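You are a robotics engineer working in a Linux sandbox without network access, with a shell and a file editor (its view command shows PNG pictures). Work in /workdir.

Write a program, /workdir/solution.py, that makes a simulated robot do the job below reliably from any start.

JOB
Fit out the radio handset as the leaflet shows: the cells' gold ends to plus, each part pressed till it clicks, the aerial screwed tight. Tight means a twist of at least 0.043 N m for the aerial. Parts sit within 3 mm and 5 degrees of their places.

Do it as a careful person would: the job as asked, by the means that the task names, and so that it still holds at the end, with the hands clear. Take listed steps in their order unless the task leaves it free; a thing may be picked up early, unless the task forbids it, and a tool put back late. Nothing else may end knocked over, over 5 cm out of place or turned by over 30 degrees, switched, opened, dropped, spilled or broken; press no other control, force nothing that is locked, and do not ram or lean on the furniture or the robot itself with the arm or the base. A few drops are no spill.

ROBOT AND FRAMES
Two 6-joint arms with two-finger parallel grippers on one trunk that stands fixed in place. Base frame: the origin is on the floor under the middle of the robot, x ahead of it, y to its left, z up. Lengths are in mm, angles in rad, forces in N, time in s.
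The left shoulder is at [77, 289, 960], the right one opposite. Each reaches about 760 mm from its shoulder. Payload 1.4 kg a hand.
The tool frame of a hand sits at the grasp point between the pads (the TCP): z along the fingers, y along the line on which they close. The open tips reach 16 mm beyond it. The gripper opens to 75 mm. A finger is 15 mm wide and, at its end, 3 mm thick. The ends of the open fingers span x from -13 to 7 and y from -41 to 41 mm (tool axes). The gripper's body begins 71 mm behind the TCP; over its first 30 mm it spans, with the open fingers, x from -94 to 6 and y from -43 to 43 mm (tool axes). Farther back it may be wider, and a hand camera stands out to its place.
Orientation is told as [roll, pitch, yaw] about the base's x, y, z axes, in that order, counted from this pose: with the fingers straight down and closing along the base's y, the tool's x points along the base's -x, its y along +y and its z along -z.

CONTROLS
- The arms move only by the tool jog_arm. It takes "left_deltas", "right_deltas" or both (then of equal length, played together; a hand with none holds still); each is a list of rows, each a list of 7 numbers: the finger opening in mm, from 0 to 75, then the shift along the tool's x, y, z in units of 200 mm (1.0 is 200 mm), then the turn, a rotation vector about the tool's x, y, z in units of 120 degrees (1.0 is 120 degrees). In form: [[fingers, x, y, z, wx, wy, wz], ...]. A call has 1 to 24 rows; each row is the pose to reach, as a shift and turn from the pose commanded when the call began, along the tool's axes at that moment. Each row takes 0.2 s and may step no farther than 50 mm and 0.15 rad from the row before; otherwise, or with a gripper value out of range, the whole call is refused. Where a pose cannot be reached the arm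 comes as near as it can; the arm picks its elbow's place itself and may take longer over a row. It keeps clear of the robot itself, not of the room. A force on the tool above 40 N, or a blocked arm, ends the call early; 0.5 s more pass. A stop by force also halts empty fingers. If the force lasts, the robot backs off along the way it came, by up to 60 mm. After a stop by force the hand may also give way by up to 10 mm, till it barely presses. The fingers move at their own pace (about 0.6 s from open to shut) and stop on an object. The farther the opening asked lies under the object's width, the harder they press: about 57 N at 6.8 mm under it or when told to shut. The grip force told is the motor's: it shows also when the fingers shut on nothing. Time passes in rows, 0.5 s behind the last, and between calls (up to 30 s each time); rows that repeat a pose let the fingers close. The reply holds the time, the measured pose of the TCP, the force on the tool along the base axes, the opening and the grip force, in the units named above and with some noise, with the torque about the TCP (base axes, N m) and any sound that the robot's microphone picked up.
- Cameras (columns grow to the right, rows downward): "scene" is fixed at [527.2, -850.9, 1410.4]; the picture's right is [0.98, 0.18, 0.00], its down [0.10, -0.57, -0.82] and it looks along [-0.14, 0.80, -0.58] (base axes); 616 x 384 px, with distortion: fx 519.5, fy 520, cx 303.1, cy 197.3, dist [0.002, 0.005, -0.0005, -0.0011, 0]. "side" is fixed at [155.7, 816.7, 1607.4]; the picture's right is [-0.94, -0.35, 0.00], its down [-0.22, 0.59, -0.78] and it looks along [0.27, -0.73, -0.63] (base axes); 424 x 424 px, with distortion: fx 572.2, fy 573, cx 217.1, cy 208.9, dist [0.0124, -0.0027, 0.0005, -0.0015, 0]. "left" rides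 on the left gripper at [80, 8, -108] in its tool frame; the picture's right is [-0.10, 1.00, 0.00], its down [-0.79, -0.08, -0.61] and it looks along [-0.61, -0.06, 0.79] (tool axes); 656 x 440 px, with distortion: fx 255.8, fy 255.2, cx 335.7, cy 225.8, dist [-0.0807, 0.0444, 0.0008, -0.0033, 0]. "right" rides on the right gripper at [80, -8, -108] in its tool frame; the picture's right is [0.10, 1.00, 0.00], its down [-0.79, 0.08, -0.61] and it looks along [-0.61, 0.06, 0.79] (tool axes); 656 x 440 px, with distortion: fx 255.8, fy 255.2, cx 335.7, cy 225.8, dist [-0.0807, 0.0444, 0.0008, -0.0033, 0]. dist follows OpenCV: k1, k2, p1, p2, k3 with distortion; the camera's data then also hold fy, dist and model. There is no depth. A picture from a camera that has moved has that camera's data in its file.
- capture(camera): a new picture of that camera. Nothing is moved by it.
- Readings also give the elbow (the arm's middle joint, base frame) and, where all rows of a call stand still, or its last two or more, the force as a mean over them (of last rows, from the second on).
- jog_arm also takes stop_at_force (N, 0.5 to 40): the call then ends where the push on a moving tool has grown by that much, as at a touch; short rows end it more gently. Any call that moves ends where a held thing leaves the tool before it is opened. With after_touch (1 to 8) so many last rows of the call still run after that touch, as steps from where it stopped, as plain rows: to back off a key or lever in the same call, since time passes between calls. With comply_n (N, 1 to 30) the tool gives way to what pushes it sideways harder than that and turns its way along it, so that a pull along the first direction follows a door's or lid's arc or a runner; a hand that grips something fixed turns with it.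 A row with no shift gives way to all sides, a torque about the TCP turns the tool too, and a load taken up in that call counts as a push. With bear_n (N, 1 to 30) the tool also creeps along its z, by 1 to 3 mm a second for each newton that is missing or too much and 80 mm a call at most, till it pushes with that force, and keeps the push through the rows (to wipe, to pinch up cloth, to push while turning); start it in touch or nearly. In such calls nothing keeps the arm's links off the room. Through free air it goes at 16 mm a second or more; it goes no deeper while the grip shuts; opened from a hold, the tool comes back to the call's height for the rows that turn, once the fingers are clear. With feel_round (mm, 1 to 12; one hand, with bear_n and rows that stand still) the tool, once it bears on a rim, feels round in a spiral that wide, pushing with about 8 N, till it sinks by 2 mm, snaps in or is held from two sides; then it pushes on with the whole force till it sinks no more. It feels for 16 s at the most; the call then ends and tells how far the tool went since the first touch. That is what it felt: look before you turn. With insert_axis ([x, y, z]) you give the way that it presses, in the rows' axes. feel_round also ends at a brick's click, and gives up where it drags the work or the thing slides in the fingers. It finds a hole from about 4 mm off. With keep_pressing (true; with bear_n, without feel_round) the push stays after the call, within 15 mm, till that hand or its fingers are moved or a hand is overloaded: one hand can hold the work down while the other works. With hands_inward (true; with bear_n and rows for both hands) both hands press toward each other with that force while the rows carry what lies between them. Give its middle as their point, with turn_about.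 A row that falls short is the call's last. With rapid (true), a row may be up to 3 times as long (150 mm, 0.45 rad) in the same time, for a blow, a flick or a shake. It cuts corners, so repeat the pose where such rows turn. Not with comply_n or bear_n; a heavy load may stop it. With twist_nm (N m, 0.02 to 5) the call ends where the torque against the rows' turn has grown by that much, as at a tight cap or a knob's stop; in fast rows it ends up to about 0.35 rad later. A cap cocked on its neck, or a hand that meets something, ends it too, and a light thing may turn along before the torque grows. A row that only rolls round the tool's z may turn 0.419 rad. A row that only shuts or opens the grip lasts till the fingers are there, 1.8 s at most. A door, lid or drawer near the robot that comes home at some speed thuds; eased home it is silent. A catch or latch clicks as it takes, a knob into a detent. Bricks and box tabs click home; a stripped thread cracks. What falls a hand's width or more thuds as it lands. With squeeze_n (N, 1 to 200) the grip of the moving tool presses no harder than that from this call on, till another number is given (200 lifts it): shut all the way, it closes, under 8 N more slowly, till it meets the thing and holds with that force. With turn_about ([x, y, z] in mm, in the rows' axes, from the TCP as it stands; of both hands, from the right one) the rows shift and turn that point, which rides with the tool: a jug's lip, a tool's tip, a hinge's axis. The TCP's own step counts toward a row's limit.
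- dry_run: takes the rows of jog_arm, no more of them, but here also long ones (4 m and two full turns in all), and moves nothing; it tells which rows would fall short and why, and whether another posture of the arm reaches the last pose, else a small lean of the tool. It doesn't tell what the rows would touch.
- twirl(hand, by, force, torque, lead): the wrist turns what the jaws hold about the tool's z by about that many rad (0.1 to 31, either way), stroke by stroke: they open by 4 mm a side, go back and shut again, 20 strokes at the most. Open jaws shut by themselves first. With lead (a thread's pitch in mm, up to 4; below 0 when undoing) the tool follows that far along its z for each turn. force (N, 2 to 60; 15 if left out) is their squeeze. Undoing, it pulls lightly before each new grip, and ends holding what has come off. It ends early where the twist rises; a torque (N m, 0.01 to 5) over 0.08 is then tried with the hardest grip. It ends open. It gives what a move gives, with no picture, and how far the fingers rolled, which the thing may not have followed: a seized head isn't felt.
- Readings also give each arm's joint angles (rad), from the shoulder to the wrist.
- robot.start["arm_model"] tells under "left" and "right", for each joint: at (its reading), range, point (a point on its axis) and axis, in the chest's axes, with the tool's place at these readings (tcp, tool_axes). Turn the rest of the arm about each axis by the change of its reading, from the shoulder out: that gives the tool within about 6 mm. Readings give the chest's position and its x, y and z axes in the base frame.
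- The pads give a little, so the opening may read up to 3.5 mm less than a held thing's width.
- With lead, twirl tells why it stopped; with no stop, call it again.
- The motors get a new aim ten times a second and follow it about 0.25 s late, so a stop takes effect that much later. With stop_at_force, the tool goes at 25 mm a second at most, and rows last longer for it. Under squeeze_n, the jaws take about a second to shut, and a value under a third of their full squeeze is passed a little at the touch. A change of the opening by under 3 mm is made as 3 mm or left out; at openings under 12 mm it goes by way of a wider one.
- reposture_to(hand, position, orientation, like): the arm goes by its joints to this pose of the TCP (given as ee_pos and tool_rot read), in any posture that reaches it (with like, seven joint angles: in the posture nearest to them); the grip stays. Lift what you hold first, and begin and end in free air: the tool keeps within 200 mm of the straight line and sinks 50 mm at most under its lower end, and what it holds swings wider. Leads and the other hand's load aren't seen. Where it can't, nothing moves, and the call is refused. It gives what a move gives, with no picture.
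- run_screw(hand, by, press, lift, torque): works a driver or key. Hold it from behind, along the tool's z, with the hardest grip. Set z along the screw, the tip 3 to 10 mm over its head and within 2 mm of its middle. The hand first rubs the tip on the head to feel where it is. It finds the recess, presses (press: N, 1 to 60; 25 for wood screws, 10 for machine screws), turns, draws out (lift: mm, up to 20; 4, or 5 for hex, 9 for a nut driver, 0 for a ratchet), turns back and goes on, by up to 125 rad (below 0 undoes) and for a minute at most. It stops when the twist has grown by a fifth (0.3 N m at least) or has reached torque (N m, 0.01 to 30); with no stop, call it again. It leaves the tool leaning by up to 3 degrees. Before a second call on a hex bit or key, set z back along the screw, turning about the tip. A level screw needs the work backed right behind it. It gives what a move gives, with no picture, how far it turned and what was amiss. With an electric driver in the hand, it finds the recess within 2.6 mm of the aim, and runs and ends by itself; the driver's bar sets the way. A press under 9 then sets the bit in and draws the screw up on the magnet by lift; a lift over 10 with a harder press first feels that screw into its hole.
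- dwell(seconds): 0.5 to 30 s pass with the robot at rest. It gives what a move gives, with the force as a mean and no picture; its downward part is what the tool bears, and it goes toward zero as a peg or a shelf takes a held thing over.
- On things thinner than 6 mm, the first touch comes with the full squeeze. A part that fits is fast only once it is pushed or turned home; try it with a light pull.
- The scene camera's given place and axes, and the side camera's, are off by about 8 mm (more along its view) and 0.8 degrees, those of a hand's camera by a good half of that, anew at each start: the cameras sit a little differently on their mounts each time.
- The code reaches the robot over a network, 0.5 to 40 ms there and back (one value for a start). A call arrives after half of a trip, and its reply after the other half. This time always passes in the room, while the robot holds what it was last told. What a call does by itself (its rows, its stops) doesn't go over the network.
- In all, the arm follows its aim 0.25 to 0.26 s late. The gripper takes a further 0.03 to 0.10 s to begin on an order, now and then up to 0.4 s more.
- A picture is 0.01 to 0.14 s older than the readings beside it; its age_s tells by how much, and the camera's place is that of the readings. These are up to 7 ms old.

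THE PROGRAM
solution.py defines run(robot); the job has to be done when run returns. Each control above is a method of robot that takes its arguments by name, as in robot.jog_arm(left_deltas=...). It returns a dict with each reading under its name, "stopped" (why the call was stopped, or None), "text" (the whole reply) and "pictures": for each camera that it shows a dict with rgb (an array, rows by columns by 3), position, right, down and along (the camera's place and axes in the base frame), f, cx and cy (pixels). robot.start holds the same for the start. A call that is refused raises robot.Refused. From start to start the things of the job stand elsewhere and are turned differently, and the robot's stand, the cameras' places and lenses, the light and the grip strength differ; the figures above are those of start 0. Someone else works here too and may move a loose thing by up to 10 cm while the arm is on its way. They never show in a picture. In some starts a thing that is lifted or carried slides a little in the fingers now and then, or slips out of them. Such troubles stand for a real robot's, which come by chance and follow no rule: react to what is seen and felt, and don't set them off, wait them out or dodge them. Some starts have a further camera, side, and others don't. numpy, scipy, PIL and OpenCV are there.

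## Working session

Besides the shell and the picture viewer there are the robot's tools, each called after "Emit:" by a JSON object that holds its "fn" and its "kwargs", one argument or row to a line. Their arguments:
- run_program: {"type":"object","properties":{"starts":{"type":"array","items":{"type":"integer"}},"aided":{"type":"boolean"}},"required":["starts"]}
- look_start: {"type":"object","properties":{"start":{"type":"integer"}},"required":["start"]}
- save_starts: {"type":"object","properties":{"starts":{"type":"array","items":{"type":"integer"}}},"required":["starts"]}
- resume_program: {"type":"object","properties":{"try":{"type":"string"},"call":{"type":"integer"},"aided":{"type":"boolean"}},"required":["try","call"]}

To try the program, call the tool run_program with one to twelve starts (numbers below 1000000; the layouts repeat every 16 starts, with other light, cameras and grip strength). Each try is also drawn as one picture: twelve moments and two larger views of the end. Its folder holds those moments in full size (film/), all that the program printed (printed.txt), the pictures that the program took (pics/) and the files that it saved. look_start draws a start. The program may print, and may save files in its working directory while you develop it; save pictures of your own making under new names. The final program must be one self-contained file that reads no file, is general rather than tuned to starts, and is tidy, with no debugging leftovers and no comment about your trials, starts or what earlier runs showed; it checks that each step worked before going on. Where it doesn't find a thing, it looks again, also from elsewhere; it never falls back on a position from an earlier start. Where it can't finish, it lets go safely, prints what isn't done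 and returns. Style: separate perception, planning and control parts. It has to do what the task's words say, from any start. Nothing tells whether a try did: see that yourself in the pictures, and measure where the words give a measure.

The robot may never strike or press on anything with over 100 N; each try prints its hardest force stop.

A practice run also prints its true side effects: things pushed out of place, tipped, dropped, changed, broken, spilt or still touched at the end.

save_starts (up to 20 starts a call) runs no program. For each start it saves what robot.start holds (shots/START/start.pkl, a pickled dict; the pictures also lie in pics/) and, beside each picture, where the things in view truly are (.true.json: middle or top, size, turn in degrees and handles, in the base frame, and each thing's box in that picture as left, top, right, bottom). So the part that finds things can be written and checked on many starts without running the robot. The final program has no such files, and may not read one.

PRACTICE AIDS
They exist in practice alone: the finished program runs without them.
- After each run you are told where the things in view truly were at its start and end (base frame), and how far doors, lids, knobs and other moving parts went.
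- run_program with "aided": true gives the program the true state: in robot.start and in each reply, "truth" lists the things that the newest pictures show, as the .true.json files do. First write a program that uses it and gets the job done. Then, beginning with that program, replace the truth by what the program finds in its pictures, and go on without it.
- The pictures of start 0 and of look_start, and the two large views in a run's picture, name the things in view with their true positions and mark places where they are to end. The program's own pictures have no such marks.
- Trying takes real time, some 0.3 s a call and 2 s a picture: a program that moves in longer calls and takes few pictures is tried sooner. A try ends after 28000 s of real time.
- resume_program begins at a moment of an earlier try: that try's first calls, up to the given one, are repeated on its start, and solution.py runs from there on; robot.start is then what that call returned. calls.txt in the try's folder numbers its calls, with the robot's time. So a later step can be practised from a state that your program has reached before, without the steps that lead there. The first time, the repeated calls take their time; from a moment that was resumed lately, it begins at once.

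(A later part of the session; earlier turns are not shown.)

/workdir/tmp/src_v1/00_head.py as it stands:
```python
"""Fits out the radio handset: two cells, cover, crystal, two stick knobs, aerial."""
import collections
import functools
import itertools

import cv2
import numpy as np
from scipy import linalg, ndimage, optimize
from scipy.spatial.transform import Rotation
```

```bash
cd /workdir && ls && wc -l src/* && cat tools/mk.sh && cat src/00_head.py src/10_geometry.py
```

```text
__pycache__
exp
pics
runs
shots
solution.py
src
start0
tmp
tools
    13 src/00_head.py
   162 src/10_geometry.py
   139 src/20_view.py
   140 src/21_handset.py
   109 src/23_outline.py
    23 src/24_hand.py
   124 src/25_calibration.py
   207 src/26_parts.py
    91 src/27_room.py
    54 src/30_survey.py
   205 src/31_clearance.py
   251 src/32_holds.py
   217 src/40_arm.py
   182 src/45_bench.py
   315 src/50_job.py
  2232 total
#!/bin/bash
# usage: mk.sh [dev [extra files...]]  -> solution.py
cd /workdir
if [ "$1" = dev ]; then shift; cat src/[0-9]*.py exp/log.py "$@" | sed 's/#D //' > solution.py
else cat src/[0-9]*.py | grep -v '#D ' > solution.py; fi
python3 -m py_compile solution.py && wc -l solution.py
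"""Fits out the radio handset: two cells, cover, crystal, two stick knobs, aerial."""
import collections
import copy
import functools
import itertools
import operator

import cv2
import numpy as np
from scipy import linalg, ndimage, optimize
from scipy.spatial.transform import Rotation


# ======================================================================================
# Geometry and kinematics. Poses are 4 x 4 matrices in mm; most helpers take batches.
# ======================================================================================

X, Y, Z = np.eye(3)
FINGERS_DOWN = np.diag([-1.0, 1.0, -1.0])
SIDES = {"left": 1, "right": -1}
JOINT_LOW = np.array([-2.58, -1.535, 0.55, -1.535, 0.035, -2.059])
JOINT_HIGH = np.array([3.01, 2.059, 3.054, 1.535, 3.106, 2.059])
ARM_BASE = np.array([60.0, 300.0, 960.0])
SHOULDER, UPPER_ARM, FOREARM, WRIST, HAND = 20.0, 264.0, (245.0, 60.0), 74.0, (166.3, 44.0)


def unit(v):
    return v / np.maximum(np.linalg.norm(v, axis=-1, keepdims=True), 1e-12)


def pose(rotation=np.eye(3), position=(0.0, 0.0, 0.0)):
    rotation, position = np.asarray(rotation, float), np.asarray(position, float)
    out = np.zeros(np.broadcast_shapes(rotation.shape[:-2], position.shape[:-1]) + (4, 4))
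    out[..., :3, :3], out[..., :3, 3], out[..., 3, 3] = rotation, position, 1.0
    return out


def shift(x=0.0, y=0.0, z=0.0):
    return pose(position=np.stack(np.broadcast_arrays(x, y, z), -1))


def turn(axis, angle):
    """Pose that turns about an axis through the origin."""
    vector = np.asarray(axis, float) * np.asarray(angle, float)[..., None]
    matrix = Rotation.from_rotvec(vector.reshape(-1, 3)).as_matrix()
    return pose(matrix.reshape(vector.shape[:-1] + (3, 3)))


def about(point, angle):
    """Pose that turns about the upright through a point."""
    return pose(position=point) @ turn(Z, angle) @ pose(position=-point)


def twist(v):
    """Pose from three shifts and a rotation vector."""
    v = np.asarray(v, float)
    return pose(position=v[..., :3]) @ turn(v[..., 3:], 1.0)


def untwist(T):
    vector = Rotation.from_matrix(T[..., :3, :3].reshape(-1, 3, 3)).as_rotvec()
    return np.concatenate([T[..., :3, 3], vector.reshape(T.shape[:-2] + (3,))], -1)


def inverse(T):
    back = np.swapaxes(T[..., :3, :3], -1, -2)
    return pose(back, -(back @ T[..., :3, 3:])[..., 0])


def apply(T, points):
    """Points (... x 3) under one pose, or points (n x 3) under a batch of poses."""
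    offset = T[:3, 3] if T.ndim == 2 else T[..., None, :3, 3]
    return np.asarray(points, float) @ np.swapaxes(T[..., :3, :3], -1, -2) + offset


def blend(start, end, fractions):
    """Poses along the straight way from start to end."""
    fractions = np.asarray(fractions, float)
    turning = untwist(inverse(start) @ end)[3:]
    way = start @ turn(turning, fractions)
    way[..., :3, 3] = start[:3, 3] + fractions[..., None] * (end - start)[:3, 3]
    return way


def tilt_of(T):
    """Angle between a pose's z axis and the upright."""
    return np.arccos(np.clip(T[..., 2, 2], -1.0, 1.0))


def heading_of(T):
    return np.arctan2(T[..., 1, 0], T[..., 0, 0])


def link_poses(side, q):
    """Frames of the six joints and of the tool."""
    sign, q = SIDES[side], np.moveaxis(np.asarray(q, float), -1, 0)
    steps = (pose(position=ARM_BASE * (1, sign, 1)) @ turn(-sign * Z, q[0]),
             shift(x=SHOULDER) @ turn(Y, q[1]),
             shift(z=UPPER_ARM) @ turn(Y, q[2] - np.pi / 2),
             shift(FOREARM[0], 0.0, FOREARM[1]) @ turn(Y, q[3]),
             shift(x=WRIST) @ turn(sign * Z, q[4] - np.pi / 2),
             turn(-sign * X, q[5]),
             shift(HAND[0], 0.0, -HAND[1]) @ turn(Y, np.pi / 2))
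    return list(itertools.accumulate(steps, np.matmul))


def forward(side, q):
    return link_poses(side, q)[-1]


def jacobian(side, q):
    """Shift and turn of the tool (base axes) for each joint."""
    sign, frames = SIDES[side], link_poses(side, q)
    axes = np.stack([f[..., :3, :3] @ a for f, a in zip(frames, (-sign * Z, Y, Y, Y, sign * Z, -sign * X))], -2)
    levers = np.stack([frames[-1][..., :3, 3] - f[..., :3, 3] for f in frames[:6]], -2)
    return np.swapaxes(np.concatenate([np.cross(axes, levers), axes], -1), -1, -2)


def backward(side, T):
    """Elbow-up joint angles for tool poses; NaN where they are out of reach."""
    sign, x, z = SIDES[side], T[..., :3, 0], T[..., :3, 2]
    wrist = T[..., :3, 3] - HAND[1] * x - HAND[0] * z - ARM_BASE * (1, sign, 1)
    azimuth = np.arctan2(wrist[..., 1], wrist[..., 0])
    out = unit(wrist * (1, 1, 0))
    across = np.cross(Z, out)
    pitch = np.arctan2(-z[..., 2], (z * out).sum(-1))
    along = np.cos(pitch)[..., None] * out - np.sin(pitch)[..., None] * Z
    knuckle = wrist - WRIST * along
    radius, height, forearm = (knuckle * out).sum(-1) - SHOULDER, knuckle[..., 2], np.hypot(*FOREARM)
    cosine = (radius ** 2 + height ** 2 - UPPER_ARM ** 2 - forearm ** 2) / (2 * UPPER_ARM * forearm)
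    bend = np.arccos(np.where(np.abs(cosine) <= 1, cosine, np.nan))
    lean = np.arctan2(radius, height) - np.arctan2(forearm * np.sin(bend), UPPER_ARM + forearm * np.cos(bend))
    elbow = bend + np.arctan2(FOREARM[1], FOREARM[0])
    under = np.cross(across, along)
    roll = np.arctan2((np.cross(under, x) * z).sum(-1), (under * x).sum(-1))
    swing = np.arcsin(np.clip((z * across).sum(-1), -1, 1))
    return np.stack([-sign * azimuth, lean, elbow, pitch - lean - elbow + np.pi / 2,
                     np.pi / 2 + sign * swing, -sign * roll], -1)


def read_motors(side, T, q):
    """The joint angles that best agree with both the reading T of the tool's pose and their own, coarser reading q."""
    weights = np.repeat([1 / 0.1, 1 / 0.0005], 3)
    slopes, now = weights[:, None] * jacobian(side, q), forward(side, q)
    errors = weights * np.append((T - now)[:3, 3], untwist(T @ inverse(now))[3:])
    return q + np.linalg.solve(slopes.T @ slopes + spread([0.001] * 6), slopes.T @ errors)


def joint_room(q):
    """Distance of the nearest joint from its limit; -1 where there is no posture."""
    return np.nan_to_num(np.minimum(q - JOINT_LOW, JOINT_HIGH - q).min(-1), nan=-1.0)


def robust_fit(residuals, start, steps, prior, rounds=4):
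    """Gauss-Newton fit that discounts outliers.

    residuals maps a batch of parameter vectors to errors in standard deviations, prior is the
    information on the parameters' being zero. Returns the parameters, the information that the
    errors gave on them, and the last errors."""
    x, steps = np.array(start, float), np.asarray(steps, float)
    for _ in range(rounds):
        errors = residuals(x + np.vstack([np.zeros(len(x)), np.diag(steps)]))
        slopes = (errors[1:] - errors[0]) / steps[:, None]
        scale = max(2.0, 2.0 * np.median(np.abs(errors[0])))
        weighted = slopes / (1 + (errors[0] / scale) ** 2)
        information = weighted @ slopes.T
        x -= np.linalg.solve(information + prior, weighted @ errors[0] + prior @ x)
    return x, information, residuals(x[None])[0]


def spread(*sigmas):
    """Information matrix of independent parameters with these standard deviations."""
    return np.diag(1.0 / np.square(np.hstack(sigmas)))
```

```bash
cd /workdir && cat src/50_job.py
```

```text
# ======================================================================================
# Control: the steps of the job
# ======================================================================================

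# where to try a seat that the part does not enter: along the camera's line of sight, and across it
SEARCH = [(0, 0), (1.3, 0), (-1.3, 0), (0, 1.2), (0, -1.2), (2.6, 0), (-2.6, 0), (1.5, 1.5), (-1.5, -1.5),
          (1.5, -1.5), (-1.5, 1.5), (4, 0), (-4, 0)]
PRESSES, POKES = (10, 16, 22, 28), (8, 14, 20, 25, 30, 35)
# with this squeeze the pads slip on the aerial at about 0.1 N m, well above the 0.043 N m that make it tight
SCREW_PRESS, SCREW_SQUEEZE, STALL_TORQUE, MOST_TURNS = 4.0, 28.0, 0.07, 7


def headroom(part):
    """How far the open fingers have to rise from a grip to be clear of the part."""
    return 90.0 if part.kind is AERIAL else 40.0


def foot_of(kind, T, held):
    """The point under the middle of a held part that has pose T, in the tool's frame."""
    return apply(held @ inverse(T), np.append(T[:2, 3], kind.foot(T)))


def hover(arm, T, point, height):
    """Brings the tool so far over pose T that the shoulder alone would lower a point of it into place."""
    way = arm.slopes(arm.reach(T), point)[:3, 1]
    return arm.settle(pose(position=height * way / way[2]) @ T, point, 1.5)


def let_go(bench, part, opening):
    bench.load = None
    bench.arm.grip(opening)
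    bench.rise(headroom(part))


def see_from_about(bench, part, over):
    """Measures a loose part from the pose over it, or from beside that; returns whether it showed."""
    if bench.see_part(part, 5.0) is not None:
        return True
    arm, asides, seen = bench.arm, shift(z=10) @ over @ shift(y=np.array([35.0, -35.0])), False
    for aside in asides[pose_costs(arm.model, asides, arm.width, bench.world, bench.world.boxes()) < HOPELESS]:
        if not seen:
            bench.travel(aside)
            seen = bench.see_part(part, 5.0) is not None
    bench.travel(over)
    return seen


def take(bench, part, failed):
    """Grips a loose part and lifts it."""
    world = bench.world
    grip = Route(bench.models, world, part).grip(failed)
    if grip is None:
        raise Lost("the %s cannot be gripped where it lies" % part.name)
    failed.append(grip)
    arm, planned = bench.use(grip.side), inverse(part.pose) @ grip.tool
    opening = widest_opening(arm.model, grip, world, world.boxes(part))
    #D print("  take", part.name, grip.side, "cost %.1f lean %.0f skew %.1f opening %.0f" % (grip.cost, lean(grip.tool), grip.skew, opening), part.pose[:3, 3])
    over, known = raised(arm.model, grip.tool, headroom(part)), not world.on_handset(part.pose)
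    bench.travel(over, opening)
    if not see_from_about(bench, part, over) and known:
        raise Lost("the %s is not where it was" % part.name)
    arm.glide(shift(z=14) @ part.pose @ planned)
    for _ in range(3):
        arm.settle(part.pose @ planned, TIP_MIDDLE, 1.5)
        bench.see_part(part, 1.5)
        if np.linalg.norm(apply(arm.tool, TIP_MIDDLE) - apply(part.pose @ planned, TIP_MIDDLE)) < 2.5:
            break
    arm.grip(0)
    #D log("    width %.1f of %.1f" % (arm.width, grip.hold.width), deg(inverse(part.pose @ planned) @ arm.tool))
    if not -5.0 < arm.width - grip.hold.width < 2.0:
        let_go(bench, part, opening)
        part.pose = part.pose if known else None
        raise Trouble("the fingers did not close squarely on the %s" % part.name)
    failed.pop()
    if grip.skew:
        part.pose = about(apply(arm.tool, TIP_MIDDLE), grip.skew) @ part.pose
        return let_go(bench, part, opening)
    bench.load = Load(part, grip.hold, squared(inverse(arm.tool) @ part.pose, inverse(planned)), arm.width, known)
    bench.rise(35)
    bench.see_load(arm.look())


def deliver(bench, part):
    """Brings the load to its seat, or to a place from which it can be gripped better."""
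    arm, load = bench.arm, bench.load
    choice = Route(bench.models, bench.world, part).destination(
        arm.side, load.hold._replace(tool=inverse(load.held)), load.trusted)
    if choice is None:
        raise Trouble("there is no way to set the %s down" % part.name)
    seats, tool = choice
    #D print("  deliver", part.name, "seat" if seats else "relay", "lean %.0f" % lean(tool), tool[:3, 3])
    (put_down if not seats else lay_in if part.kind is CELL else insert)(bench, part, tool)


def put_down(bench, part, tool):
    arm, load = bench.arm, bench.load
    place = tool @ load.held
    bench.travel(raised(arm.model, tool, 25))
    bench.see_load(arm.look())
    foot = foot_of(part.kind, place, load.held)
    hover(arm, place @ inverse(load.held), foot, 2.0)
    arm.lower(foot, 4.0)
    part.pose = pose(place[:3, :3], np.append((arm.tool @ load.held)[:2, 3], place[2, 3]))
    let_go(bench, part, load.hold.width + 8)


def see_seat(bench, T):
    """Looks at the handset from over pose T; returns how far the handset had moved."""
    for height in (35, 80, 130):
        bench.travel(raised(bench.arm.model, T, height))
        view = bench.arm.look()
        if bench.load:
            bench.see_load(view)
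        if (moved := bench.see_handset(view, 6.0)) is not None:
            return moved
    raise Lost("the handset is not where it was")


def line_up(bench, place):
    """Brings the load close over a place, given in the handset's frame, and looks at both from there.
    Returns the point under the load's middle."""
    arm, load = bench.arm, bench.load
    for _ in range(2):
        hover(arm, bench.tool_for(place), foot_of(load.part.kind, place, load.held), 6.0)
        view = arm.look()
        if bench.see_load(view) + (bench.see_handset(view, 1.5) or 0.0) < 2.0:
            break
    return foot_of(load.part.kind, place, load.held)


def lay_in(bench, part, tool):
    """Lays a cell in aslant and slides its low end against the bay's wall, so that the other end drops in."""
    arm, load = bench.arm, bench.load
    stop = inverse(bench.world.handset) @ tool @ load.held
    low_end = -np.sign(stop[2, 0])
    if see_seat(bench, shift(z=8) @ tool) > 12:
        return
    arm.glide(bench.tool_for(shift(-3.5 * low_end, 0, 26) @ stop))
    foot = line_up(bench, shift(-3.5 * low_end, 0, 11) @ stop)
    arm.settle(bench.tool_for(shift(-3.5 * low_end, 0, 5) @ stop), foot, 1.5)
    #D show = lambda tag: log("   ", tag, deg(shift(*-stop[:3, 3]) @ inverse(bench.world.handset) @ arm.tool @ load.held @ inverse(pose(stop[:3, :3]))), arm.force, "w %.1f" % arm.width, arm.reply.get("heard", "")); show("in %d" % low_end)
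    for height in (3.5, -2.0):
        arm.glide(bench.tool_for(shift(4.5 * low_end, 0, height) @ stop), step=3.0)
        #D show(height)
    bench.feel_load()
    part.seated, part.pokes = True, poke_spots(part)
    let_go(bench, part, load.hold.width + 6)


def insert(bench, part, tool):
    """Sets the load into its seat and presses or turns it on as far as the hold allows."""
    arm, load, world, first_turn = bench.arm, bench.load, bench.world, 0.0
    if part.kind is AERIAL:
        tool, first_turn, _ = best_stroke(arm.model, world, part, tool)
    seat = pose((inverse(world.handset) @ tool @ load.held)[:3, :3], part.seat[:3, 3])
    if see_seat(bench, shift(z=part.travel) @ tool) > 12:
        return

    def offset():
        return (inverse(world.handset) @ arm.tool @ load.held - seat)[:3, 3]

    clicks = arm.clicks
    sight = unit((seat - inverse(world.handset) @ tool @ arm.model.mount)[:3, 3] * (1, 1, 0))
    for along, across in SEARCH:
        mouth = pose(position=along * sight + across * np.cross(Z, sight) + part.travel * Z) @ seat
        arm.glide(bench.tool_for(shift(z=17) @ mouth))
        foot = line_up(bench, mouth)
        goal = apply(bench.tool_for(mouth), foot)
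        arm.trim(foot, goal, 0.3)
        #D show = lambda tag: log("   ", tag, deg(shift(*-seat[:3, 3]) @ inverse(world.handset) @ arm.tool @ load.held @ inverse(pose(seat[:3, :3]))), arm.force, "w %.1f" % arm.width, arm.reply.get("heard", "")); show("trimmed")
        arm.lower(foot, apply(arm.tool, foot)[2] - goal[2] + 2.5)
        #D show("lowered")
        arm.glide(shift(z=-2 - offset()[2]) @ arm.tool, step=4.0)
        #D show("sunk"); print("    try", along, across, "height %.1f" % offset()[2])
        bench.feel_load()
        if (offset()[2] < part.entered and np.linalg.norm(offset()[:2]) < 5.5) or arm.clicks > clicks:
            break
    else:
        load.trusted = False
        raise Trouble("the %s does not enter its seat" % part.name)
    bench.load, part.seated, part.pokes = None, True, poke_spots(part)
    if part.kind is AERIAL:
        arm.wind(foot, -first_turn, SCREW_PRESS)
    else:
        for force in PRESSES:
            if arm.clicks == clicks:
                arm.push(foot, force, np.clip(offset()[2], 0, 5))
                #D show(force)
        part.fitted = arm.clicks > clicks
    arm.push(foot, 0)
    let_go(bench, part, load.hold.width + 6)


def poke(bench, part, along):
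    """Presses a seated part home with the fingertips, so many mm along it from its middle."""
    world, opening = bench.world, 6.0 * (part.kind is CELL)
    plan = plan_poke(bench.models, world, part, apply(part.seat, (along, 0, part.kind.half[2])), opening)
    if plan is None:
        raise Trouble("there is no way to press on the %s" % part.name)
    side, tool, point = plan
    arm = bench.use(side)
    #D print("  poke", part.name, side, along, "lean %.0f" % lean(tool))
    bench.travel(raised(arm.model, world.handset @ tool, 35), opening)
    if see_seat(bench, world.handset @ tool) > 12:
        return
    top, clicks = apply(world.handset @ tool, point), arm.clicks
    arm.glide(shift(z=part.entered + 14) @ world.handset @ tool)
    hover(arm, world.handset @ tool, point, part.entered + 5)
    arm.trim(point, top, 0.5)
    arm.lower(point, apply(arm.tool, point)[2] - top[2])
    for force in POKES:
        if arm.clicks > clicks or apply(arm.tool, point)[2] < top[2] - 6:
            break
        arm.push(point, force, 2.0)
        #D log("   ", force, apply(inverse(world.handset) @ arm.tool, point) - apply(tool, point), arm.force, arm.reply.get("heard", ""))
    part.fitted = arm.clicks > clicks
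    arm.push(point, 0)
    bench.rise(35)


def screw(bench, part):
    """Turns the seated aerial on, stroke by stroke, till the pads have twice slipped on it."""
    world = bench.world
    plan = plan_stroke(bench.models, world, part)
    if plan is None:
        raise Trouble("there is no room to turn the aerial")
    side, tool, angle = plan
    arm, torques = bench.use(side), []
    #D print("  screw", side, "angle %.0f lean %.0f" % (np.degrees(angle), lean(tool)))
    bench.travel(raised(arm.model, world.handset @ tool, headroom(part)), SCREW_OPENING)
    if (bench.see_handset(arm.look(), 6.0) or 0.0) > 12:
        return
    arm.glide(shift(z=12) @ world.handset @ tool)
    while not part.fitted and len(torques) < MOST_TURNS * 2 * np.pi / angle:
        bench.see_handset(arm.look(), 2.0)
        #D tell("aerial", "handset")
        axis = apply(world.handset @ part.seat, AERIAL_GRIP)
        arm.settle(world.handset @ tool, TIP_MIDDLE, 1.5)
        if torques:
            arm.grip(0, squeeze_n=SCREW_SQUEEZE)
        if torques and abs(arm.width - 13.5) > 3.5:
            part.seated, part.pose = False, None
            raise Lost("the aerial is not on its stud")
        #D start = arm.tool
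        torques.append(arm.wind(apply(inverse(arm.tool), axis) * (1, 0, 1), -angle, SCREW_PRESS * bool(torques)))
        #D log("    stroke", len(torques), "w %.1f" % arm.width, "turned %.1f" % np.degrees(untwist(arm.tool @ inverse(start))[5]), np.array(arm.reply[side + "_wrist_torque"]) * 1000, arm.force, "q", np.degrees(arm.motors[2:4]), "lag", np.round((arm.aim - arm.motors) * 1000).astype(int), "off", apply(inverse(arm.tool), axis), arm.reply.get("heard", ""))
        arm.grip(SCREW_OPENING)
        turned, lifts = untwist(arm.tool @ inverse(world.handset @ tool))[5], np.linspace(0, 12, 9)
        arm.follow(arm.reach(about(axis, np.linspace(turned, 0, 9)) @ shift(z=lifts) @ world.handset @ tool))
        part.fitted = len(torques) > 5 and min(torques[-3:]) > np.median(torques[:-3]) + STALL_TORQUE
    #D print("  torques", np.round(np.array(torques) * 1000).astype(int))
    part.fitted = True
    arm.grip(SCREW_OPENING, squeeze_n=200)
    bench.rise(headroom(part))


def recover(bench, part):
    """Gets the working hand clear after a step that went wrong."""
    try:
        bench.feel_load()
    except Trouble:
        pass
    arm = bench.arm
    if not bench.load:
        arm.grip(arm.width + 8)
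        arm.grip(arm.opening, squeeze_n=200)
    if arm.tool[2, 3] < bench.world.table + 110:
        bench.rise(headroom(part))


def fit(bench, part):
    """Works on a part till it is fitted; raises Trouble if that does not succeed."""
    failed, lost, searches = [], False, 0
    last = Trouble("the %s did not click" % part.name)
    for _ in range(30):
        if part.fitted:
            #D print("FITTED", part.name, "clock", bench.arm.reply["clock"])
            return
        #D save_state(bench)
        try:
            if lost or not (bench.load or part.seated or part.pose is not None):
                #D print("  look round", searches)
                bench.look_round(searches)
                lost, searches = False, searches + 1
            elif bench.load:
                deliver(bench, part)
            elif not part.seated:
                take(bench, part, failed)
            elif part.kind is AERIAL:
                screw(bench, part)
            elif part.pokes:
                poke(bench, part, part.pokes.pop(0))
            else:
                part.seated, part.pose = False, shift(z=part.entered) @ bench.world.place_of(part)
                #D print("  TROUBLE: takes it out again")
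        except Trouble as trouble:
            #D print("  TROUBLE", trouble, "clock", bench.arm.reply["clock"])
            last, lost = trouble, isinstance(trouble, Lost)
            recover(bench, part)
        if searches > 5:
            break
    raise last


def run(robot):
    bench = Bench(robot)
    try:
        bench.get_ready()
        for part in bench.world.parts:
            fit(bench, part)
    except Trouble as trouble:
        print("Stopped:", trouble)
    bench.park()
    undone = [part.name for part in (bench.world.parts if bench.world else job_parts()) if not part.fitted]
    print("Not fitted: " + ", ".join(undone) if undone else "The handset is fitted out.")
```

```bash
cd /workdir && cat src/31_clearance.py src/32_holds.py
```

```text
# ======================================================================================
# Planning: the things on the table, and how near the arm comes to them
# ======================================================================================

HANDSET_BODY = ((-85, 85), (-56, 56), (0, FACE))
# spans of what stands on the face: socket, boss, stud, and on each side stick, bay wall and cell clips
HANDSET_SOLIDS = ([((-51.5, -28.5), (33.5, 48.5), (FACE, 38)), ((-9, 9), (31, 49), (FACE, 34)),
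                   ((-3, 3), (37, 43), (FACE, 42))]
                  + [span for x in (-1, 1) for span in (
                      ((60 * x - 11, 60 * x + 11), (-19, 3), (FACE, 37)),
                      ((60 * x - 3, 60 * x + 3), (-11, -5), (FACE, 54)),
                      ((28 * x - 2, 28 * x + 2), (-45, 3), (FACE, 46)),
                      ((18.5 * x - 3, 18.5 * x + 3), (-46, 4), (FACE, 40)),
                      ((10 * x - 1.5, 10 * x + 1.5), (-28.5, -13.5), (FACE, 41)))])
# the coloured patches of the face
HANDSET_PATCHES = [("dark", block((-29.5, 29.5), (-46, 4), (FACE, 46))),
                   ("dark", block((-51.5, -28.5), (33.5, 48.5), (FACE, 38))),
                   ("dark", lathe((FACE, 9), (34, 9)) + (0, 40, 0))] + [
    patch for colour, middle in RINGS.items()
    for patch in ((colour, lathe((0, RING_RADIUS)) + middle), ("dark", lathe((0, 15), (12, 4)) + middle))]
DARKS = {"dark", "black", "green"}


class Part:
    """A part of the job: its seat in the handset's frame, and where it lies while it is loose.

    travel is its way from the seat's mouth to home; once within entered mm of home it is inside. The hand has
    to be able to bring it to one of its stops: cells go in aslant, and a push does the last few mm."""

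    def __init__(self, name, kind, seat, travel, entered):
        self.name, self.kind, self.seat, self.travel, self.entered = name, kind, seat, travel, entered
        self.stops = (shift(z=6.6) @ seat @ turn(Y, np.array([0.245, -0.245])) if kind is CELL
                      else shift(z=0.25 * travel) @ seat[None])
        self.pose, self.seated, self.fitted, self.pokes = None, False, False, []


def job_parts():
    """The parts in the leaflet's order."""
    return [Part("first cell", CELL, shift(-0.3, -6, 41), 12.0, 4.5),
            Part("second cell", CELL, shift(-0.3, -36, 41), 12.0, 4.5),
            Part("cover", COVER, shift(0, -21, 41.25), 17.0, 8.0),
            Part("crystal", CRYSTAL, shift(-40, 41, 42), 8.0, 4.5),
            Part("red knob", RED_KNOB, shift(-60, -8, 54.1), 10.0, 5.0),
            Part("blue knob", BLUE_KNOB, shift(60, -8, 54.1), 10.0, 5.0),
            Part("aerial", AERIAL, shift(0, 40, 84), 8.0, 5.3)]


class World:
    """What is known about the table."""

    def __init__(self, handset):
        self.handset, self.table, self.parts = handset, handset[2, 3], job_parts()
        self.holder, self.leaflet, self.clutter, self.ground = None, None, [], np.zeros((0, 3))

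    @property
    def levels(self):
        return self.table, self.table + 2 * HOLDER.half[2]

    def place_of(self, part):
        return self.handset @ part.seat if part.seated else part.pose

    def others(self, part):
        return [(other.kind, self.place_of(other)) for other in self.parts
                if other is not part and self.place_of(other) is not None]

    def boxes(self, without=None):
        boxes = [spanned(self.handset, *spans) for spans in [HANDSET_BODY] + HANDSET_SOLIDS] + self.clutter
        if self.leaflet is not None:
            boxes.append(self.leaflet)
        if self.holder is not None:
            boxes += [Box(self.holder, HOLDER.half), spanned(self.holder, (-27, 27), (-48, 48), (0, 15))]
        return boxes + [Box(T, kind.half) for kind, T in self.others(without)]

    def take_stock(self, views, rng, leniency=0.0):
        """Finds the loose parts and what else is in the way."""
        for kind in dict.fromkeys(part.kind for part in self.parts):
            parts = [part for part in self.parts if part.kind is kind]
            loose, seats = [part for part in parts if not part.seated], [self.place_of(p) for p in parts if p.seated]
            found = find_parts(views, kind, self.levels, (0.45 if kind is CELL else 0.62) - leniency) if loose else []
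            #D if loose: log("  found", kind.name, [(np.round(T[:3, 3]).tolist(), round(float(m), 2)) for T, m in found])
            found = [T for T, _ in found if all(np.linalg.norm((T - seat)[:3, 3]) > 13 for seat in seats)]
            found = sorted(found[:len(loose)], key=lambda T: T[0, 3])
            found += [part.pose for part in loose if part.pose is not None and self.on_handset(part.pose)]
            for part, T in zip(loose, found + [None] * len(loose)):
                part.pose = T
        if holders := find_parts(views, HOLDER, self.levels):
            self.holder = holders[0][0]
        self.clutter, self.leaflet = [], self.leaflet or find_leaflet(views, self.table, rng)
        self.ground = find_ground(views, self.table, [box for box in self.boxes() if box is not self.leaflet])
        self.clutter = find_clutter(views, self.table, self.boxes())

    def isolate(self, view, part, T):
        """The view, blind to the solids that may hide a part at pose T or look like it."""
        solids = [(colour, apply(self.handset, points)) for colour, points in HANDSET_PATCHES]
        solids += [(colour, apply(place, points)) for kind, place in self.others(part)
                   for colour, points in kind.pieces]
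        eye, foot = view.pose[:3, 3], part.kind.foot(T)
        before = [points for _, points in solids if points[:, 2].max() > foot
                  and np.linalg.norm(points.mean(0) - eye) < np.linalg.norm(T[:3, 3] - eye)]
        return view.hide(before, [(own, [points for colour, points in solids if colour == own or {own, colour} <= DARKS])
                                  for own, _ in part.kind.pieces if own])

    def on_handset(self, T):
        return bool(within(T[:3, 3], [spanned(self.handset, *HANDSET_BODY[:2], (FACE, 150))], 0.0))


def finger_balls():
    """Centres and radii of balls that fill the finger on the tool's +y side, y counted from its pad."""
    balls = []
    for z in (13.8, 10.0, 5.5, 0.0, -7.0, -16.0, -27.0, -41.0, -58.0):
        back, front, thick = (np.interp(-z, -FINGER[:, 0], column) for column in FINGER[:, 1:].T)
        balls += [(x, thick / 2, z, thick / 2) for x in np.linspace(back + thick / 2, front - thick / 2, 4)]
    return np.array(balls)


FINGER_BALLS = finger_balls()
# the gripper's body, its motor and its camera
BODY_BALLS = np.array([(x, y, -86, 20) for x in (-8, -44, -80) for y in (-32, 0, 32)]
                      + [(-44, 0, -125, 38), (-44, 0, -166, 42), (15, 0, -130, 22), (50, 0, -128, 22),
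                         (88, 0, -118, 32)])


def hand_balls(opening):
    finger = FINGER_BALLS + (0, opening / 2, 0, 0)
    return np.vstack([finger, finger * (1, -1, 1, 1), BODY_BALLS])


def part_balls(kind, T):
    """Balls that fill a part at pose T."""
    radius = min(kind.half.min(), 8.0)
    spots = block(*(np.linspace(radius - half, half - radius, int(half / radius + 0.5)) for half in kind.half))
    return np.column_stack([apply(T, spots), np.full(len(spots), radius)])


def arm_balls(model, q, balls):
    """Centres and radii of balls that ride with the tool, and of some along the forearm."""
    frames = [model.base @ frame for frame in link_poses(model.side, q)]
    elbow, knuckle, wrist = (frame[..., :3, 3] for frame in frames[2:5])
    links = np.stack([wrist, knuckle, (2 * knuckle + elbow) / 3, (knuckle + 2 * elbow) / 3], -2)
    return np.concatenate([apply(frames[-1], balls[:, :3]), links], -2), np.append(balls[:, 3], [45, 45, 55, 55])


def other_hand(side):
    """A box round the parked hand of the other arm."""
    return spanned(park_pose(side) @ shift(y=-2 * park_pose(side)[1, 3]), (-100, 110), (-60, 60), (-230, 20))


def clearance(centres, radii, boxes, most=40.0):
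    """For each set of balls the least distance to any of the boxes."""
    least = np.full(centres.shape[:-2], most)
    low, high = (centres - radii[:, None]).min(-2), (centres + radii[:, None]).max(-2)
    for box in boxes:
        extent = np.abs(box.pose[:3, :3]) @ box.half + most
        near = ((low < box.pose[:3, 3] + extent) & (high > box.pose[:3, 3] - extent)).all(-1)
        beyond = np.abs(apply(inverse(box.pose), centres[near])) - box.half
        distance = np.sqrt((np.maximum(beyond, 0) ** 2).sum(-1)) + np.minimum(beyond.max(-1), 0) - radii
        least[near] = np.minimum(least[near], distance.min(-1))
    return least


def height_over(centres, radii, level):
    return (centres[..., 2] - radii).min(-1) - level


def raised(model, T, height):
    """The tool's pose so much higher: straight up, else back along the fingers or toward the arm's foot."""
    home = unit((ARM_BASE * (1, SIDES[model.side], 1) - T[:3, 3]) * (1, 1, 0))
    ways = np.array([Z, T[:3, 2] / min(T[2, 2], -0.5), Z + 0.35 * home, Z + home])
    poses = pose(position=height * ways) @ T
    return poses[np.argmax(np.minimum(model.room(model.solve(poses)), 0.04))]


def free_path(model, start, goal, balls, world, boxes):
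    """Joint angles of a low way from start to goal that keeps clear of the boxes, or None."""
    def stations(q):
        T = model.tool(q)
        home = unit((ARM_BASE * (1, SIDES[model.side], 1) - T[:3, 3]) * (1, 1, 0))
        steps = np.array([up * Z + back * home for up in (0, 20, 40, 65, 95, 135, 190) for back in (0, 50, 120)])
        qs = model.solve(pose(position=steps) @ T)
        return np.vstack([q, qs[1:][model.room(qs[1:]) > 0.03]])

    def gaps(way):
        centres, radii = arm_balls(model, way, balls)
        return (np.minimum(clearance(centres, radii, boxes), height_over(centres, radii, world.table)),
                centres[..., :len(balls), 2].min(-1) - world.table)

    def cost(a, b, count):
        a, b = np.broadcast_arrays(a, b)
        way = np.linspace(a, b, count, axis=-2)
        gap, rise = gaps(way)
        wanted = np.minimum(*(end_gap + 0.3 * np.linalg.norm((way - end) * LEVERS, axis=-1)
                              for end, end_gap in zip((start, goal), end_gaps)))
        lack = np.maximum(np.minimum(wanted, 20.0) - gap, 0).max(-1)
        return np.linalg.norm((b - a) * LEVERS, axis=-1) * (1 + rise.mean(-1) / 200) + 60 * lack + 1e4 * (lack > 9)

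    boxes = boxes + [other_hand(model.side)]
    end_gaps, first, last = gaps(np.array([start, goal]))[0], stations(start), stations(goal)
    count = int(np.linalg.norm((goal - start) * LEVERS) / 35) + 5
    total = cost(start, first, 8)[:, None] + cost(first[:, None], last, count) + cost(last, goal, 8)
    if total.min() > 1e4:
        return None
    i, j = np.unravel_index(total.argmin(), total.shape)
    return np.array([first[i], last[j], goal])


# ======================================================================================
# Planning: how to hold a part, and by way of which resting places it gets to its seat
# ======================================================================================

# the tool's pose in the part's frame, the width between the pads, and what speaks against it
Hold = collections.namedtuple("Hold", "tool width cost")
# how a part is to be taken; with a skew the closing fingers first turn it by that angle
Grip = collections.namedtuple("Grip", "cost side hold tool skew")
TIP_MIDDLE = np.array([0.6, 0.0, TIP])
WIDE_OPEN = 75.0
FINGER_GAP = 6.0
RELAY_COST = 6.0
HOPELESS = 1e3
AERIAL_GRIP = np.array([0.0, 0.0, -33.0])
TURN_STEP, LONGEST_STROKE, SCREW_OPENING = np.radians(7.5), 13, 28.0


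def tip_pose(spot, heading, lean, depth=0.0):
    """Tool pose whose fingertips reach so many mm beyond a spot."""
    return hand_pose(spot, heading, lean) @ pose(position=depth * Z - TIP_MIDDLE)


def pinches(width, headings, leans, spots, depths, cost=0.0):
    """Holds for all of these headings, leans, spots and depths; the earlier depths are the better."""
    return [Hold(tip_pose(spot, heading, lean, depth), width, cost + 0.4 * rank)
            for heading in np.radians(headings) for lean in np.radians(leans)
            for spot in spots for rank, depth in enumerate(depths)]


def aerial_pinches(leans, spare=0.0):
    """Holds on the aerial's base, as deep as they may be if its top is to stay so many mm more off the palm."""
    depths = np.minimum(5.0, 74 - spare - (AERIAL.half[2] - AERIAL_GRIP[2]) * np.cos(np.radians(leans)))
    return [Hold(tip_pose(AERIAL_GRIP, 0.0, lean, depth), 14.5, 0.1 * (5 - depth))
            for lean, depth in zip(np.radians(leans), depths)]


def turns_about(axis, count):
    return turn(axis, np.linspace(0, 2 * np.pi, count, endpoint=False))


SOME_LEAN, FAR_LEAN = np.arange(-30, 46, 7.5), np.arange(20, 51, 5)
KNOB_HOLDS = pinches(17.5, [0], np.arange(-180, 180, 7.5), [(0, 0, 6.5)], [7, 3.5])
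HOLDS = {
    CELL: (pinches(14, [0, 180], SOME_LEAN, [(0, 0, 0)], [4.5, 3, 2])
           + pinches(14, [0, 180], FAR_LEAN, [(-17, 0, 0), (17, 0, 0)], [3], 4.0)
           + pinches(50, [90, 270], [0], [(0, 0, 0)], [3, 1.5], 2.0)),
    COVER: (pinches(53.8, [0, 180], SOME_LEAN, [(0, 0, 3)], [7])
            + pinches(64.8, [90, 270], SOME_LEAN, [(0, 0, 3)], [7], 0.4)
            + pinches(53.8, [0, 180], FAR_LEAN, [(-22, 0, 4), (22, 0, 4)], [5], 4.0)
            + pinches(64.8, [90, 270], FAR_LEAN, [(0, -17, 4), (0, 17, 4)], [5], 4.0)),
    CRYSTAL: (pinches(16, [90], np.arange(-90, 90, 7.5), [(0, 0, 6)], [4, 2, 0])
              + [hold._replace(tool=turn(X, np.pi / 2) @ hold.tool)
                 for hold in pinches(24, [0], SOME_LEAN, [(0, 0, 0)], [2, 0], 1.0)]),
    RED_KNOB: KNOB_HOLDS,
    BLUE_KNOB: KNOB_HOLDS,
    AERIAL: aerial_pinches(np.r_[-135:-44:7.5, 22.5:136:7.5]),
}
SCREW_HOLDS = aerial_pinches([28, 34, 40, 46], 2.0)
# the turns of a part that make no difference to it
SYMMETRIES = {
    CELL: turns_about(X, 36),
    COVER: turns_about(Z, 2),
    CRYSTAL: np.concatenate([turns_about(Z, 2), turns_about(Z, 2) @ turn(X, np.pi)]),
    RED_KNOB: turns_about(Z, 36),
    BLUE_KNOB: turns_about(Z, 36),
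    AERIAL: turns_about(Z, 36),
}


def pose_costs(model, tools, opening, world, boxes):
    """What speaks against bringing the tool down to each of these poses."""
    costs = np.full(tools.shape[:-2], HOPELESS)
    slant, bank = np.pi - tilt_of(tools), np.abs(tools[..., 2, 1])
    usable = (slant < 1.1) & (bank < 0.3)
    q = model.solve(tools[usable])
    room = np.minimum(model.room(q), model.room(model.solve(shift(z=25) @ tools[usable] @ shift(z=3))) + 0.02)
    centres, radii = arm_balls(model, q[room > 0.06], hand_balls(opening))
    usable[usable], room = room > 0.06, room[room > 0.06]
    radii = radii + np.clip(0.5 * (radii - 2.5), 0, 4)
    gap = np.minimum(clearance(centres, radii, boxes + [other_hand(model.side)], 5.0),
                     3 * height_over(centres, radii, world.table) + 0.5)
    costs[usable] = np.where(gap > 0, 0.1 / (room - 0.03) + 1.5 * slant[usable] ** 2 + 8 * bank[usable]
                             + 1.5 / (np.abs(gap) + 0.5), HOPELESS)
    return costs


def skewed_width(width, skew):
    """How far the fingers have to open for a part that lies askew between them."""
    return width / np.cos(skew) + 20 * np.abs(np.tan(skew))


def squared(held, planned):
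    """A part's pose in the tool frame once the pads have centred it and lined it up as in the planned pose."""
    swing = untwist(held @ inverse(planned))[4]
    return shift(held[0, 3], planned[1, 3], held[2, 3]) @ turn(Y, swing) @ pose(planned[:3, :3])


def resting_places(world, part, count=6):
    """Poses in which a part may be put down for a new grip, on free spots between the other things."""
    kind, spots = part.kind, world.ground
    gap = clearance(spots[:, None] + 8 * Z, np.array([np.linalg.norm(kind.half[:2])]), world.boxes(part), 50.0)
    spots, gap = spots[gap > 14], gap[gap > 14]
    stretch = np.linalg.norm(spots[:, None, :2] - ARM_BASE[:2] * ((1, 1), (1, -1)), axis=-1)
    to_seat = np.linalg.norm(spots - (world.handset @ part.seat)[:3, 3], axis=1)
    worth = gap - np.maximum(stretch - 480, 0) @ (0.15, 0.15) - np.maximum(stretch.min(1) - 480, 0) - 0.05 * to_seat
    chosen = []
    while len(chosen) < count and len(spots):
        chosen.append(spots[worth.argmax()])
        keep = np.linalg.norm(spots - chosen[-1], axis=1) > 60
        spots, worth = spots[keep], worth[keep]
    if kind is CRYSTAL:
        chosen += [apply(T, other.half * Z) for other, T in world.others(part) if other is COVER]
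    if kind.axis is Z:
        rests = [kind.rests[0]] + [T @ kind.rests[2] for T in turns_about(Z, 8) if kind is not AERIAL]
    else:
        headings = turn(Z, np.radians(np.arange(0, 360 if kind is CELL else 180, 22.5)))
        rests = [T @ rest for T in headings for rest in kind.rests[:2]]
    return np.array([pose(position=spot) @ rest for spot in chosen for rest in rests]).reshape(-1, 4, 4)


class Route:
    """The cheapest series of grips that brings a loose part to its seat."""

    def __init__(self, models, world, part):
        self.models, self.world, self.part = models, world, part
        self.holds, self.boxes = HOLDS[part.kind], world.boxes(part)
        self.hold_cost = np.array([hold.cost for hold in self.holds])

    def costs(self, side, places, holds, play=2 * FINGER_GAP, skew=0.0):
        """For each place and hold: the least cost over the part's symmetries, and the tool's pose for it."""
        tools = places[:, None, None] @ SYMMETRIES[self.part.kind] @ np.array([hold.tool for hold in holds])[:, None]
        if skew:
            tools = about(apply(tools, TIP_MIDDLE[None])[..., 0, :], skew) @ tools
        costs, widths = np.full(tools.shape[:3], HOPELESS), skewed_width(np.array([hold.width for hold in holds]), skew)
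        for width in set(widths[widths < WIDE_OPEN - FINGER_GAP]):
            costs[:, widths == width] = pose_costs(self.models[side], tools[:, widths == width],
                                                   min(width + play, WIDE_OPEN), self.world, self.boxes)
        return costs.min(-1), np.take_along_axis(tools, costs.argmin(-1)[..., None, None, None], 2)[:, :, 0]

    def seating(self, side, holds):
        """For each hold the cost of bringing the part to its best stop, and the tool's pose there."""
        costs, tools = self.costs(side, self.world.handset @ self.part.stops, holds, 5.0)
        off_centre = np.array([hold.cost > 3 for hold in holds])
        grazing_view = np.maximum(-tools[..., 2, 0] - 0.55, 0)
        costs = 1.5 * costs + 8 * off_centre + 30 * grazing_view
        return costs.min(0), tools[costs.argmin(0), np.arange(len(holds))]

    def seat_cost(self):
        return {side: self.seating(side, self.holds)[0] for side in self.models}

    def relays(self):
        """Resting places, what it costs to go on from each, and each arm's costs for each hold there."""
        places = resting_places(self.world, self.part)
        costs = {side: self.costs(side, places, self.holds)[0] for side in self.models}
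        onward = np.full(len(places), HOPELESS)
        for _ in range(3):
            onward = RELAY_COST + np.min([(costs[side] + self.hold_cost + self.finish(side, costs, onward)).min(1)
                                          for side in costs], 0)
        return places, onward, costs

    def finish(self, side, costs, onward):
        return np.minimum(self.seat_cost[side], (costs[side] + onward[:, None]).min(0, initial=HOPELESS))

    def grips(self, skew, finish, failed):
        """Each arm's best way to take the part; grips like those that failed count as worse."""
        for side in self.models:
            (costs,), (tools,) = self.costs(side, self.part.pose[None], self.holds, skew=skew)
            costs = costs + self.hold_cost + finish[side] + 8 * abs(skew)
            for grip in failed:
                costs += 2.0 * (grip.side == side) * (np.linalg.norm((tools - grip.tool)[:, :3, :3], axis=(1, 2)) < 0.3)
            best = costs.argmin()
            yield Grip(costs[best], side, self.holds[best], tools[best], skew)

    def grip(self, failed=()):
        """How best to take the part where it lies; None if there is no way."""
        cost = operator.attrgetter("cost")
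        best = min(self.grips(0.0, self.seat_cost, failed), key=cost)
        if best.cost > RELAY_COST + 5:
            _, onward, costs = self.relays
            finish = {side: self.finish(side, costs, onward) for side in self.models}
            best = min((grip for skew in (0.0, -0.3, 0.3, -0.6, 0.6) for grip in self.grips(skew, finish, failed)),
                       key=cost)
        return best if best.cost < HOPELESS else None

    def destination(self, side, hold, trusted=True):
        """Whether the part in this hold goes to its seat now, and the tool's pose; None if it can go nowhere.
        A hold that is not trusted is changed for another if that can be done."""
        (cost,), (tool,) = self.seating(side, [hold])
        options = [(cost + (0 if trusted else 0.3 * HOPELESS), True, tool)]
        if options[0][0] > RELAY_COST + 4:
            places, onward, _ = self.relays
            costs, tools = self.costs(side, places, [hold], 8.0)
            options += zip(costs[:, 0] + np.minimum(onward, 100.0), itertools.repeat(False), tools[:, 0])
        cost, *choice = min(options, key=operator.itemgetter(0))
        return choice if cost < HOPELESS else None


def widest_opening(model, grip, world, boxes):
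    """The opening for the way down to a grip: as much play round the part as its neighbours allow."""
    width = skewed_width(grip.hold.width, grip.skew)
    openings = np.minimum(width + 2 * FINGER_GAP + np.array([8.0, 4.0, 0.0]), WIDE_OPEN)
    costs = [pose_costs(model, grip.tool[None], opening, world, boxes)[0] for opening in openings]
    return next(opening for opening, cost in zip(openings, costs) if cost < costs[-1] + 0.3)


def plan_poke(models, world, part, spot, opening):
    """The arm and the tool's pose, in the handset's frame, to press on a spot of a seated part, and the
    fingertips' lowest point; None if there is no way. A cell is straddled, since tips would slide off it."""
    headings = np.arange(0, 360, 180 if opening else 15)
    headings, leans = np.radians(block(headings, np.arange(-22.5, 46, 7.5))).T
    points = np.column_stack([TIP_MIDDLE[0] + 5.5 * np.sign(leans), 0 * leans, TIP + 0 * leans])
    tools = hand_pose(spot, headings, leans) @ pose(position=-points)
    costs = {side: pose_costs(model, world.handset @ shift(z=2) @ tools, opening, world, world.boxes(part))
             + 2 * np.abs(leans) for side, model in models.items()}
    side = min(costs, key=lambda side: costs[side].min())
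    best = costs[side].argmin()
    return (side, tools[best], points[best]) if costs[side][best] < HOPELESS else None


def poke_spots(part):
    """Where along a part to press, if pressing its middle is not enough."""
    return [0.0, 0.0] if part.kind.half[0] < 20 else [0.0, 17.0, -17.0]


def best_stroke(model, world, part, tool):
    """Of the turns of a tool pose about the aerial's axis, the one from which the hand can turn on clockwise
    the best: that pose, the angle of the stroke and its worth."""
    tools = about((world.handset @ part.seat)[:3, 3], np.arange(0, 2 * np.pi - 0.01, TURN_STEP)) @ tool
    costs = pose_costs(model, shift(z=1.0) @ tools, SCREW_OPENING, world, world.boxes(part))
    ahead = np.array([np.roll(costs, step) for step in range(LONGEST_STROKE + 1)])
    open_way = np.cumprod(ahead < 8.0, 0)
    steps = open_way.sum(0) - 1
    worth = steps - 2 * (ahead * open_way).sum(0) / np.maximum(steps + 1, 1)
    best = np.where(steps < 0, -costs - HOPELESS, worth).argmax()
    return tools[best], max(steps[best], 0) * TURN_STEP, worth[best]


def plan_stroke(models, world, part):
    """The arm, the tool's first pose in the handset's frame and the angle of the best stroke for screwing
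    the aerial in; None if there is none."""
    options = [(side, *best_stroke(models[side], world, part, world.handset @ shift(z=1.0) @ part.seat @ hold.tool))
               for side in models for hold in SCREW_HOLDS]
    options = [option for option in options if option[2] > 0.35]
    if not options:
        return None
    side, tool, angle, _ = max(options, key=operator.itemgetter(3))
    return side, inverse(world.handset) @ tool, angle
```

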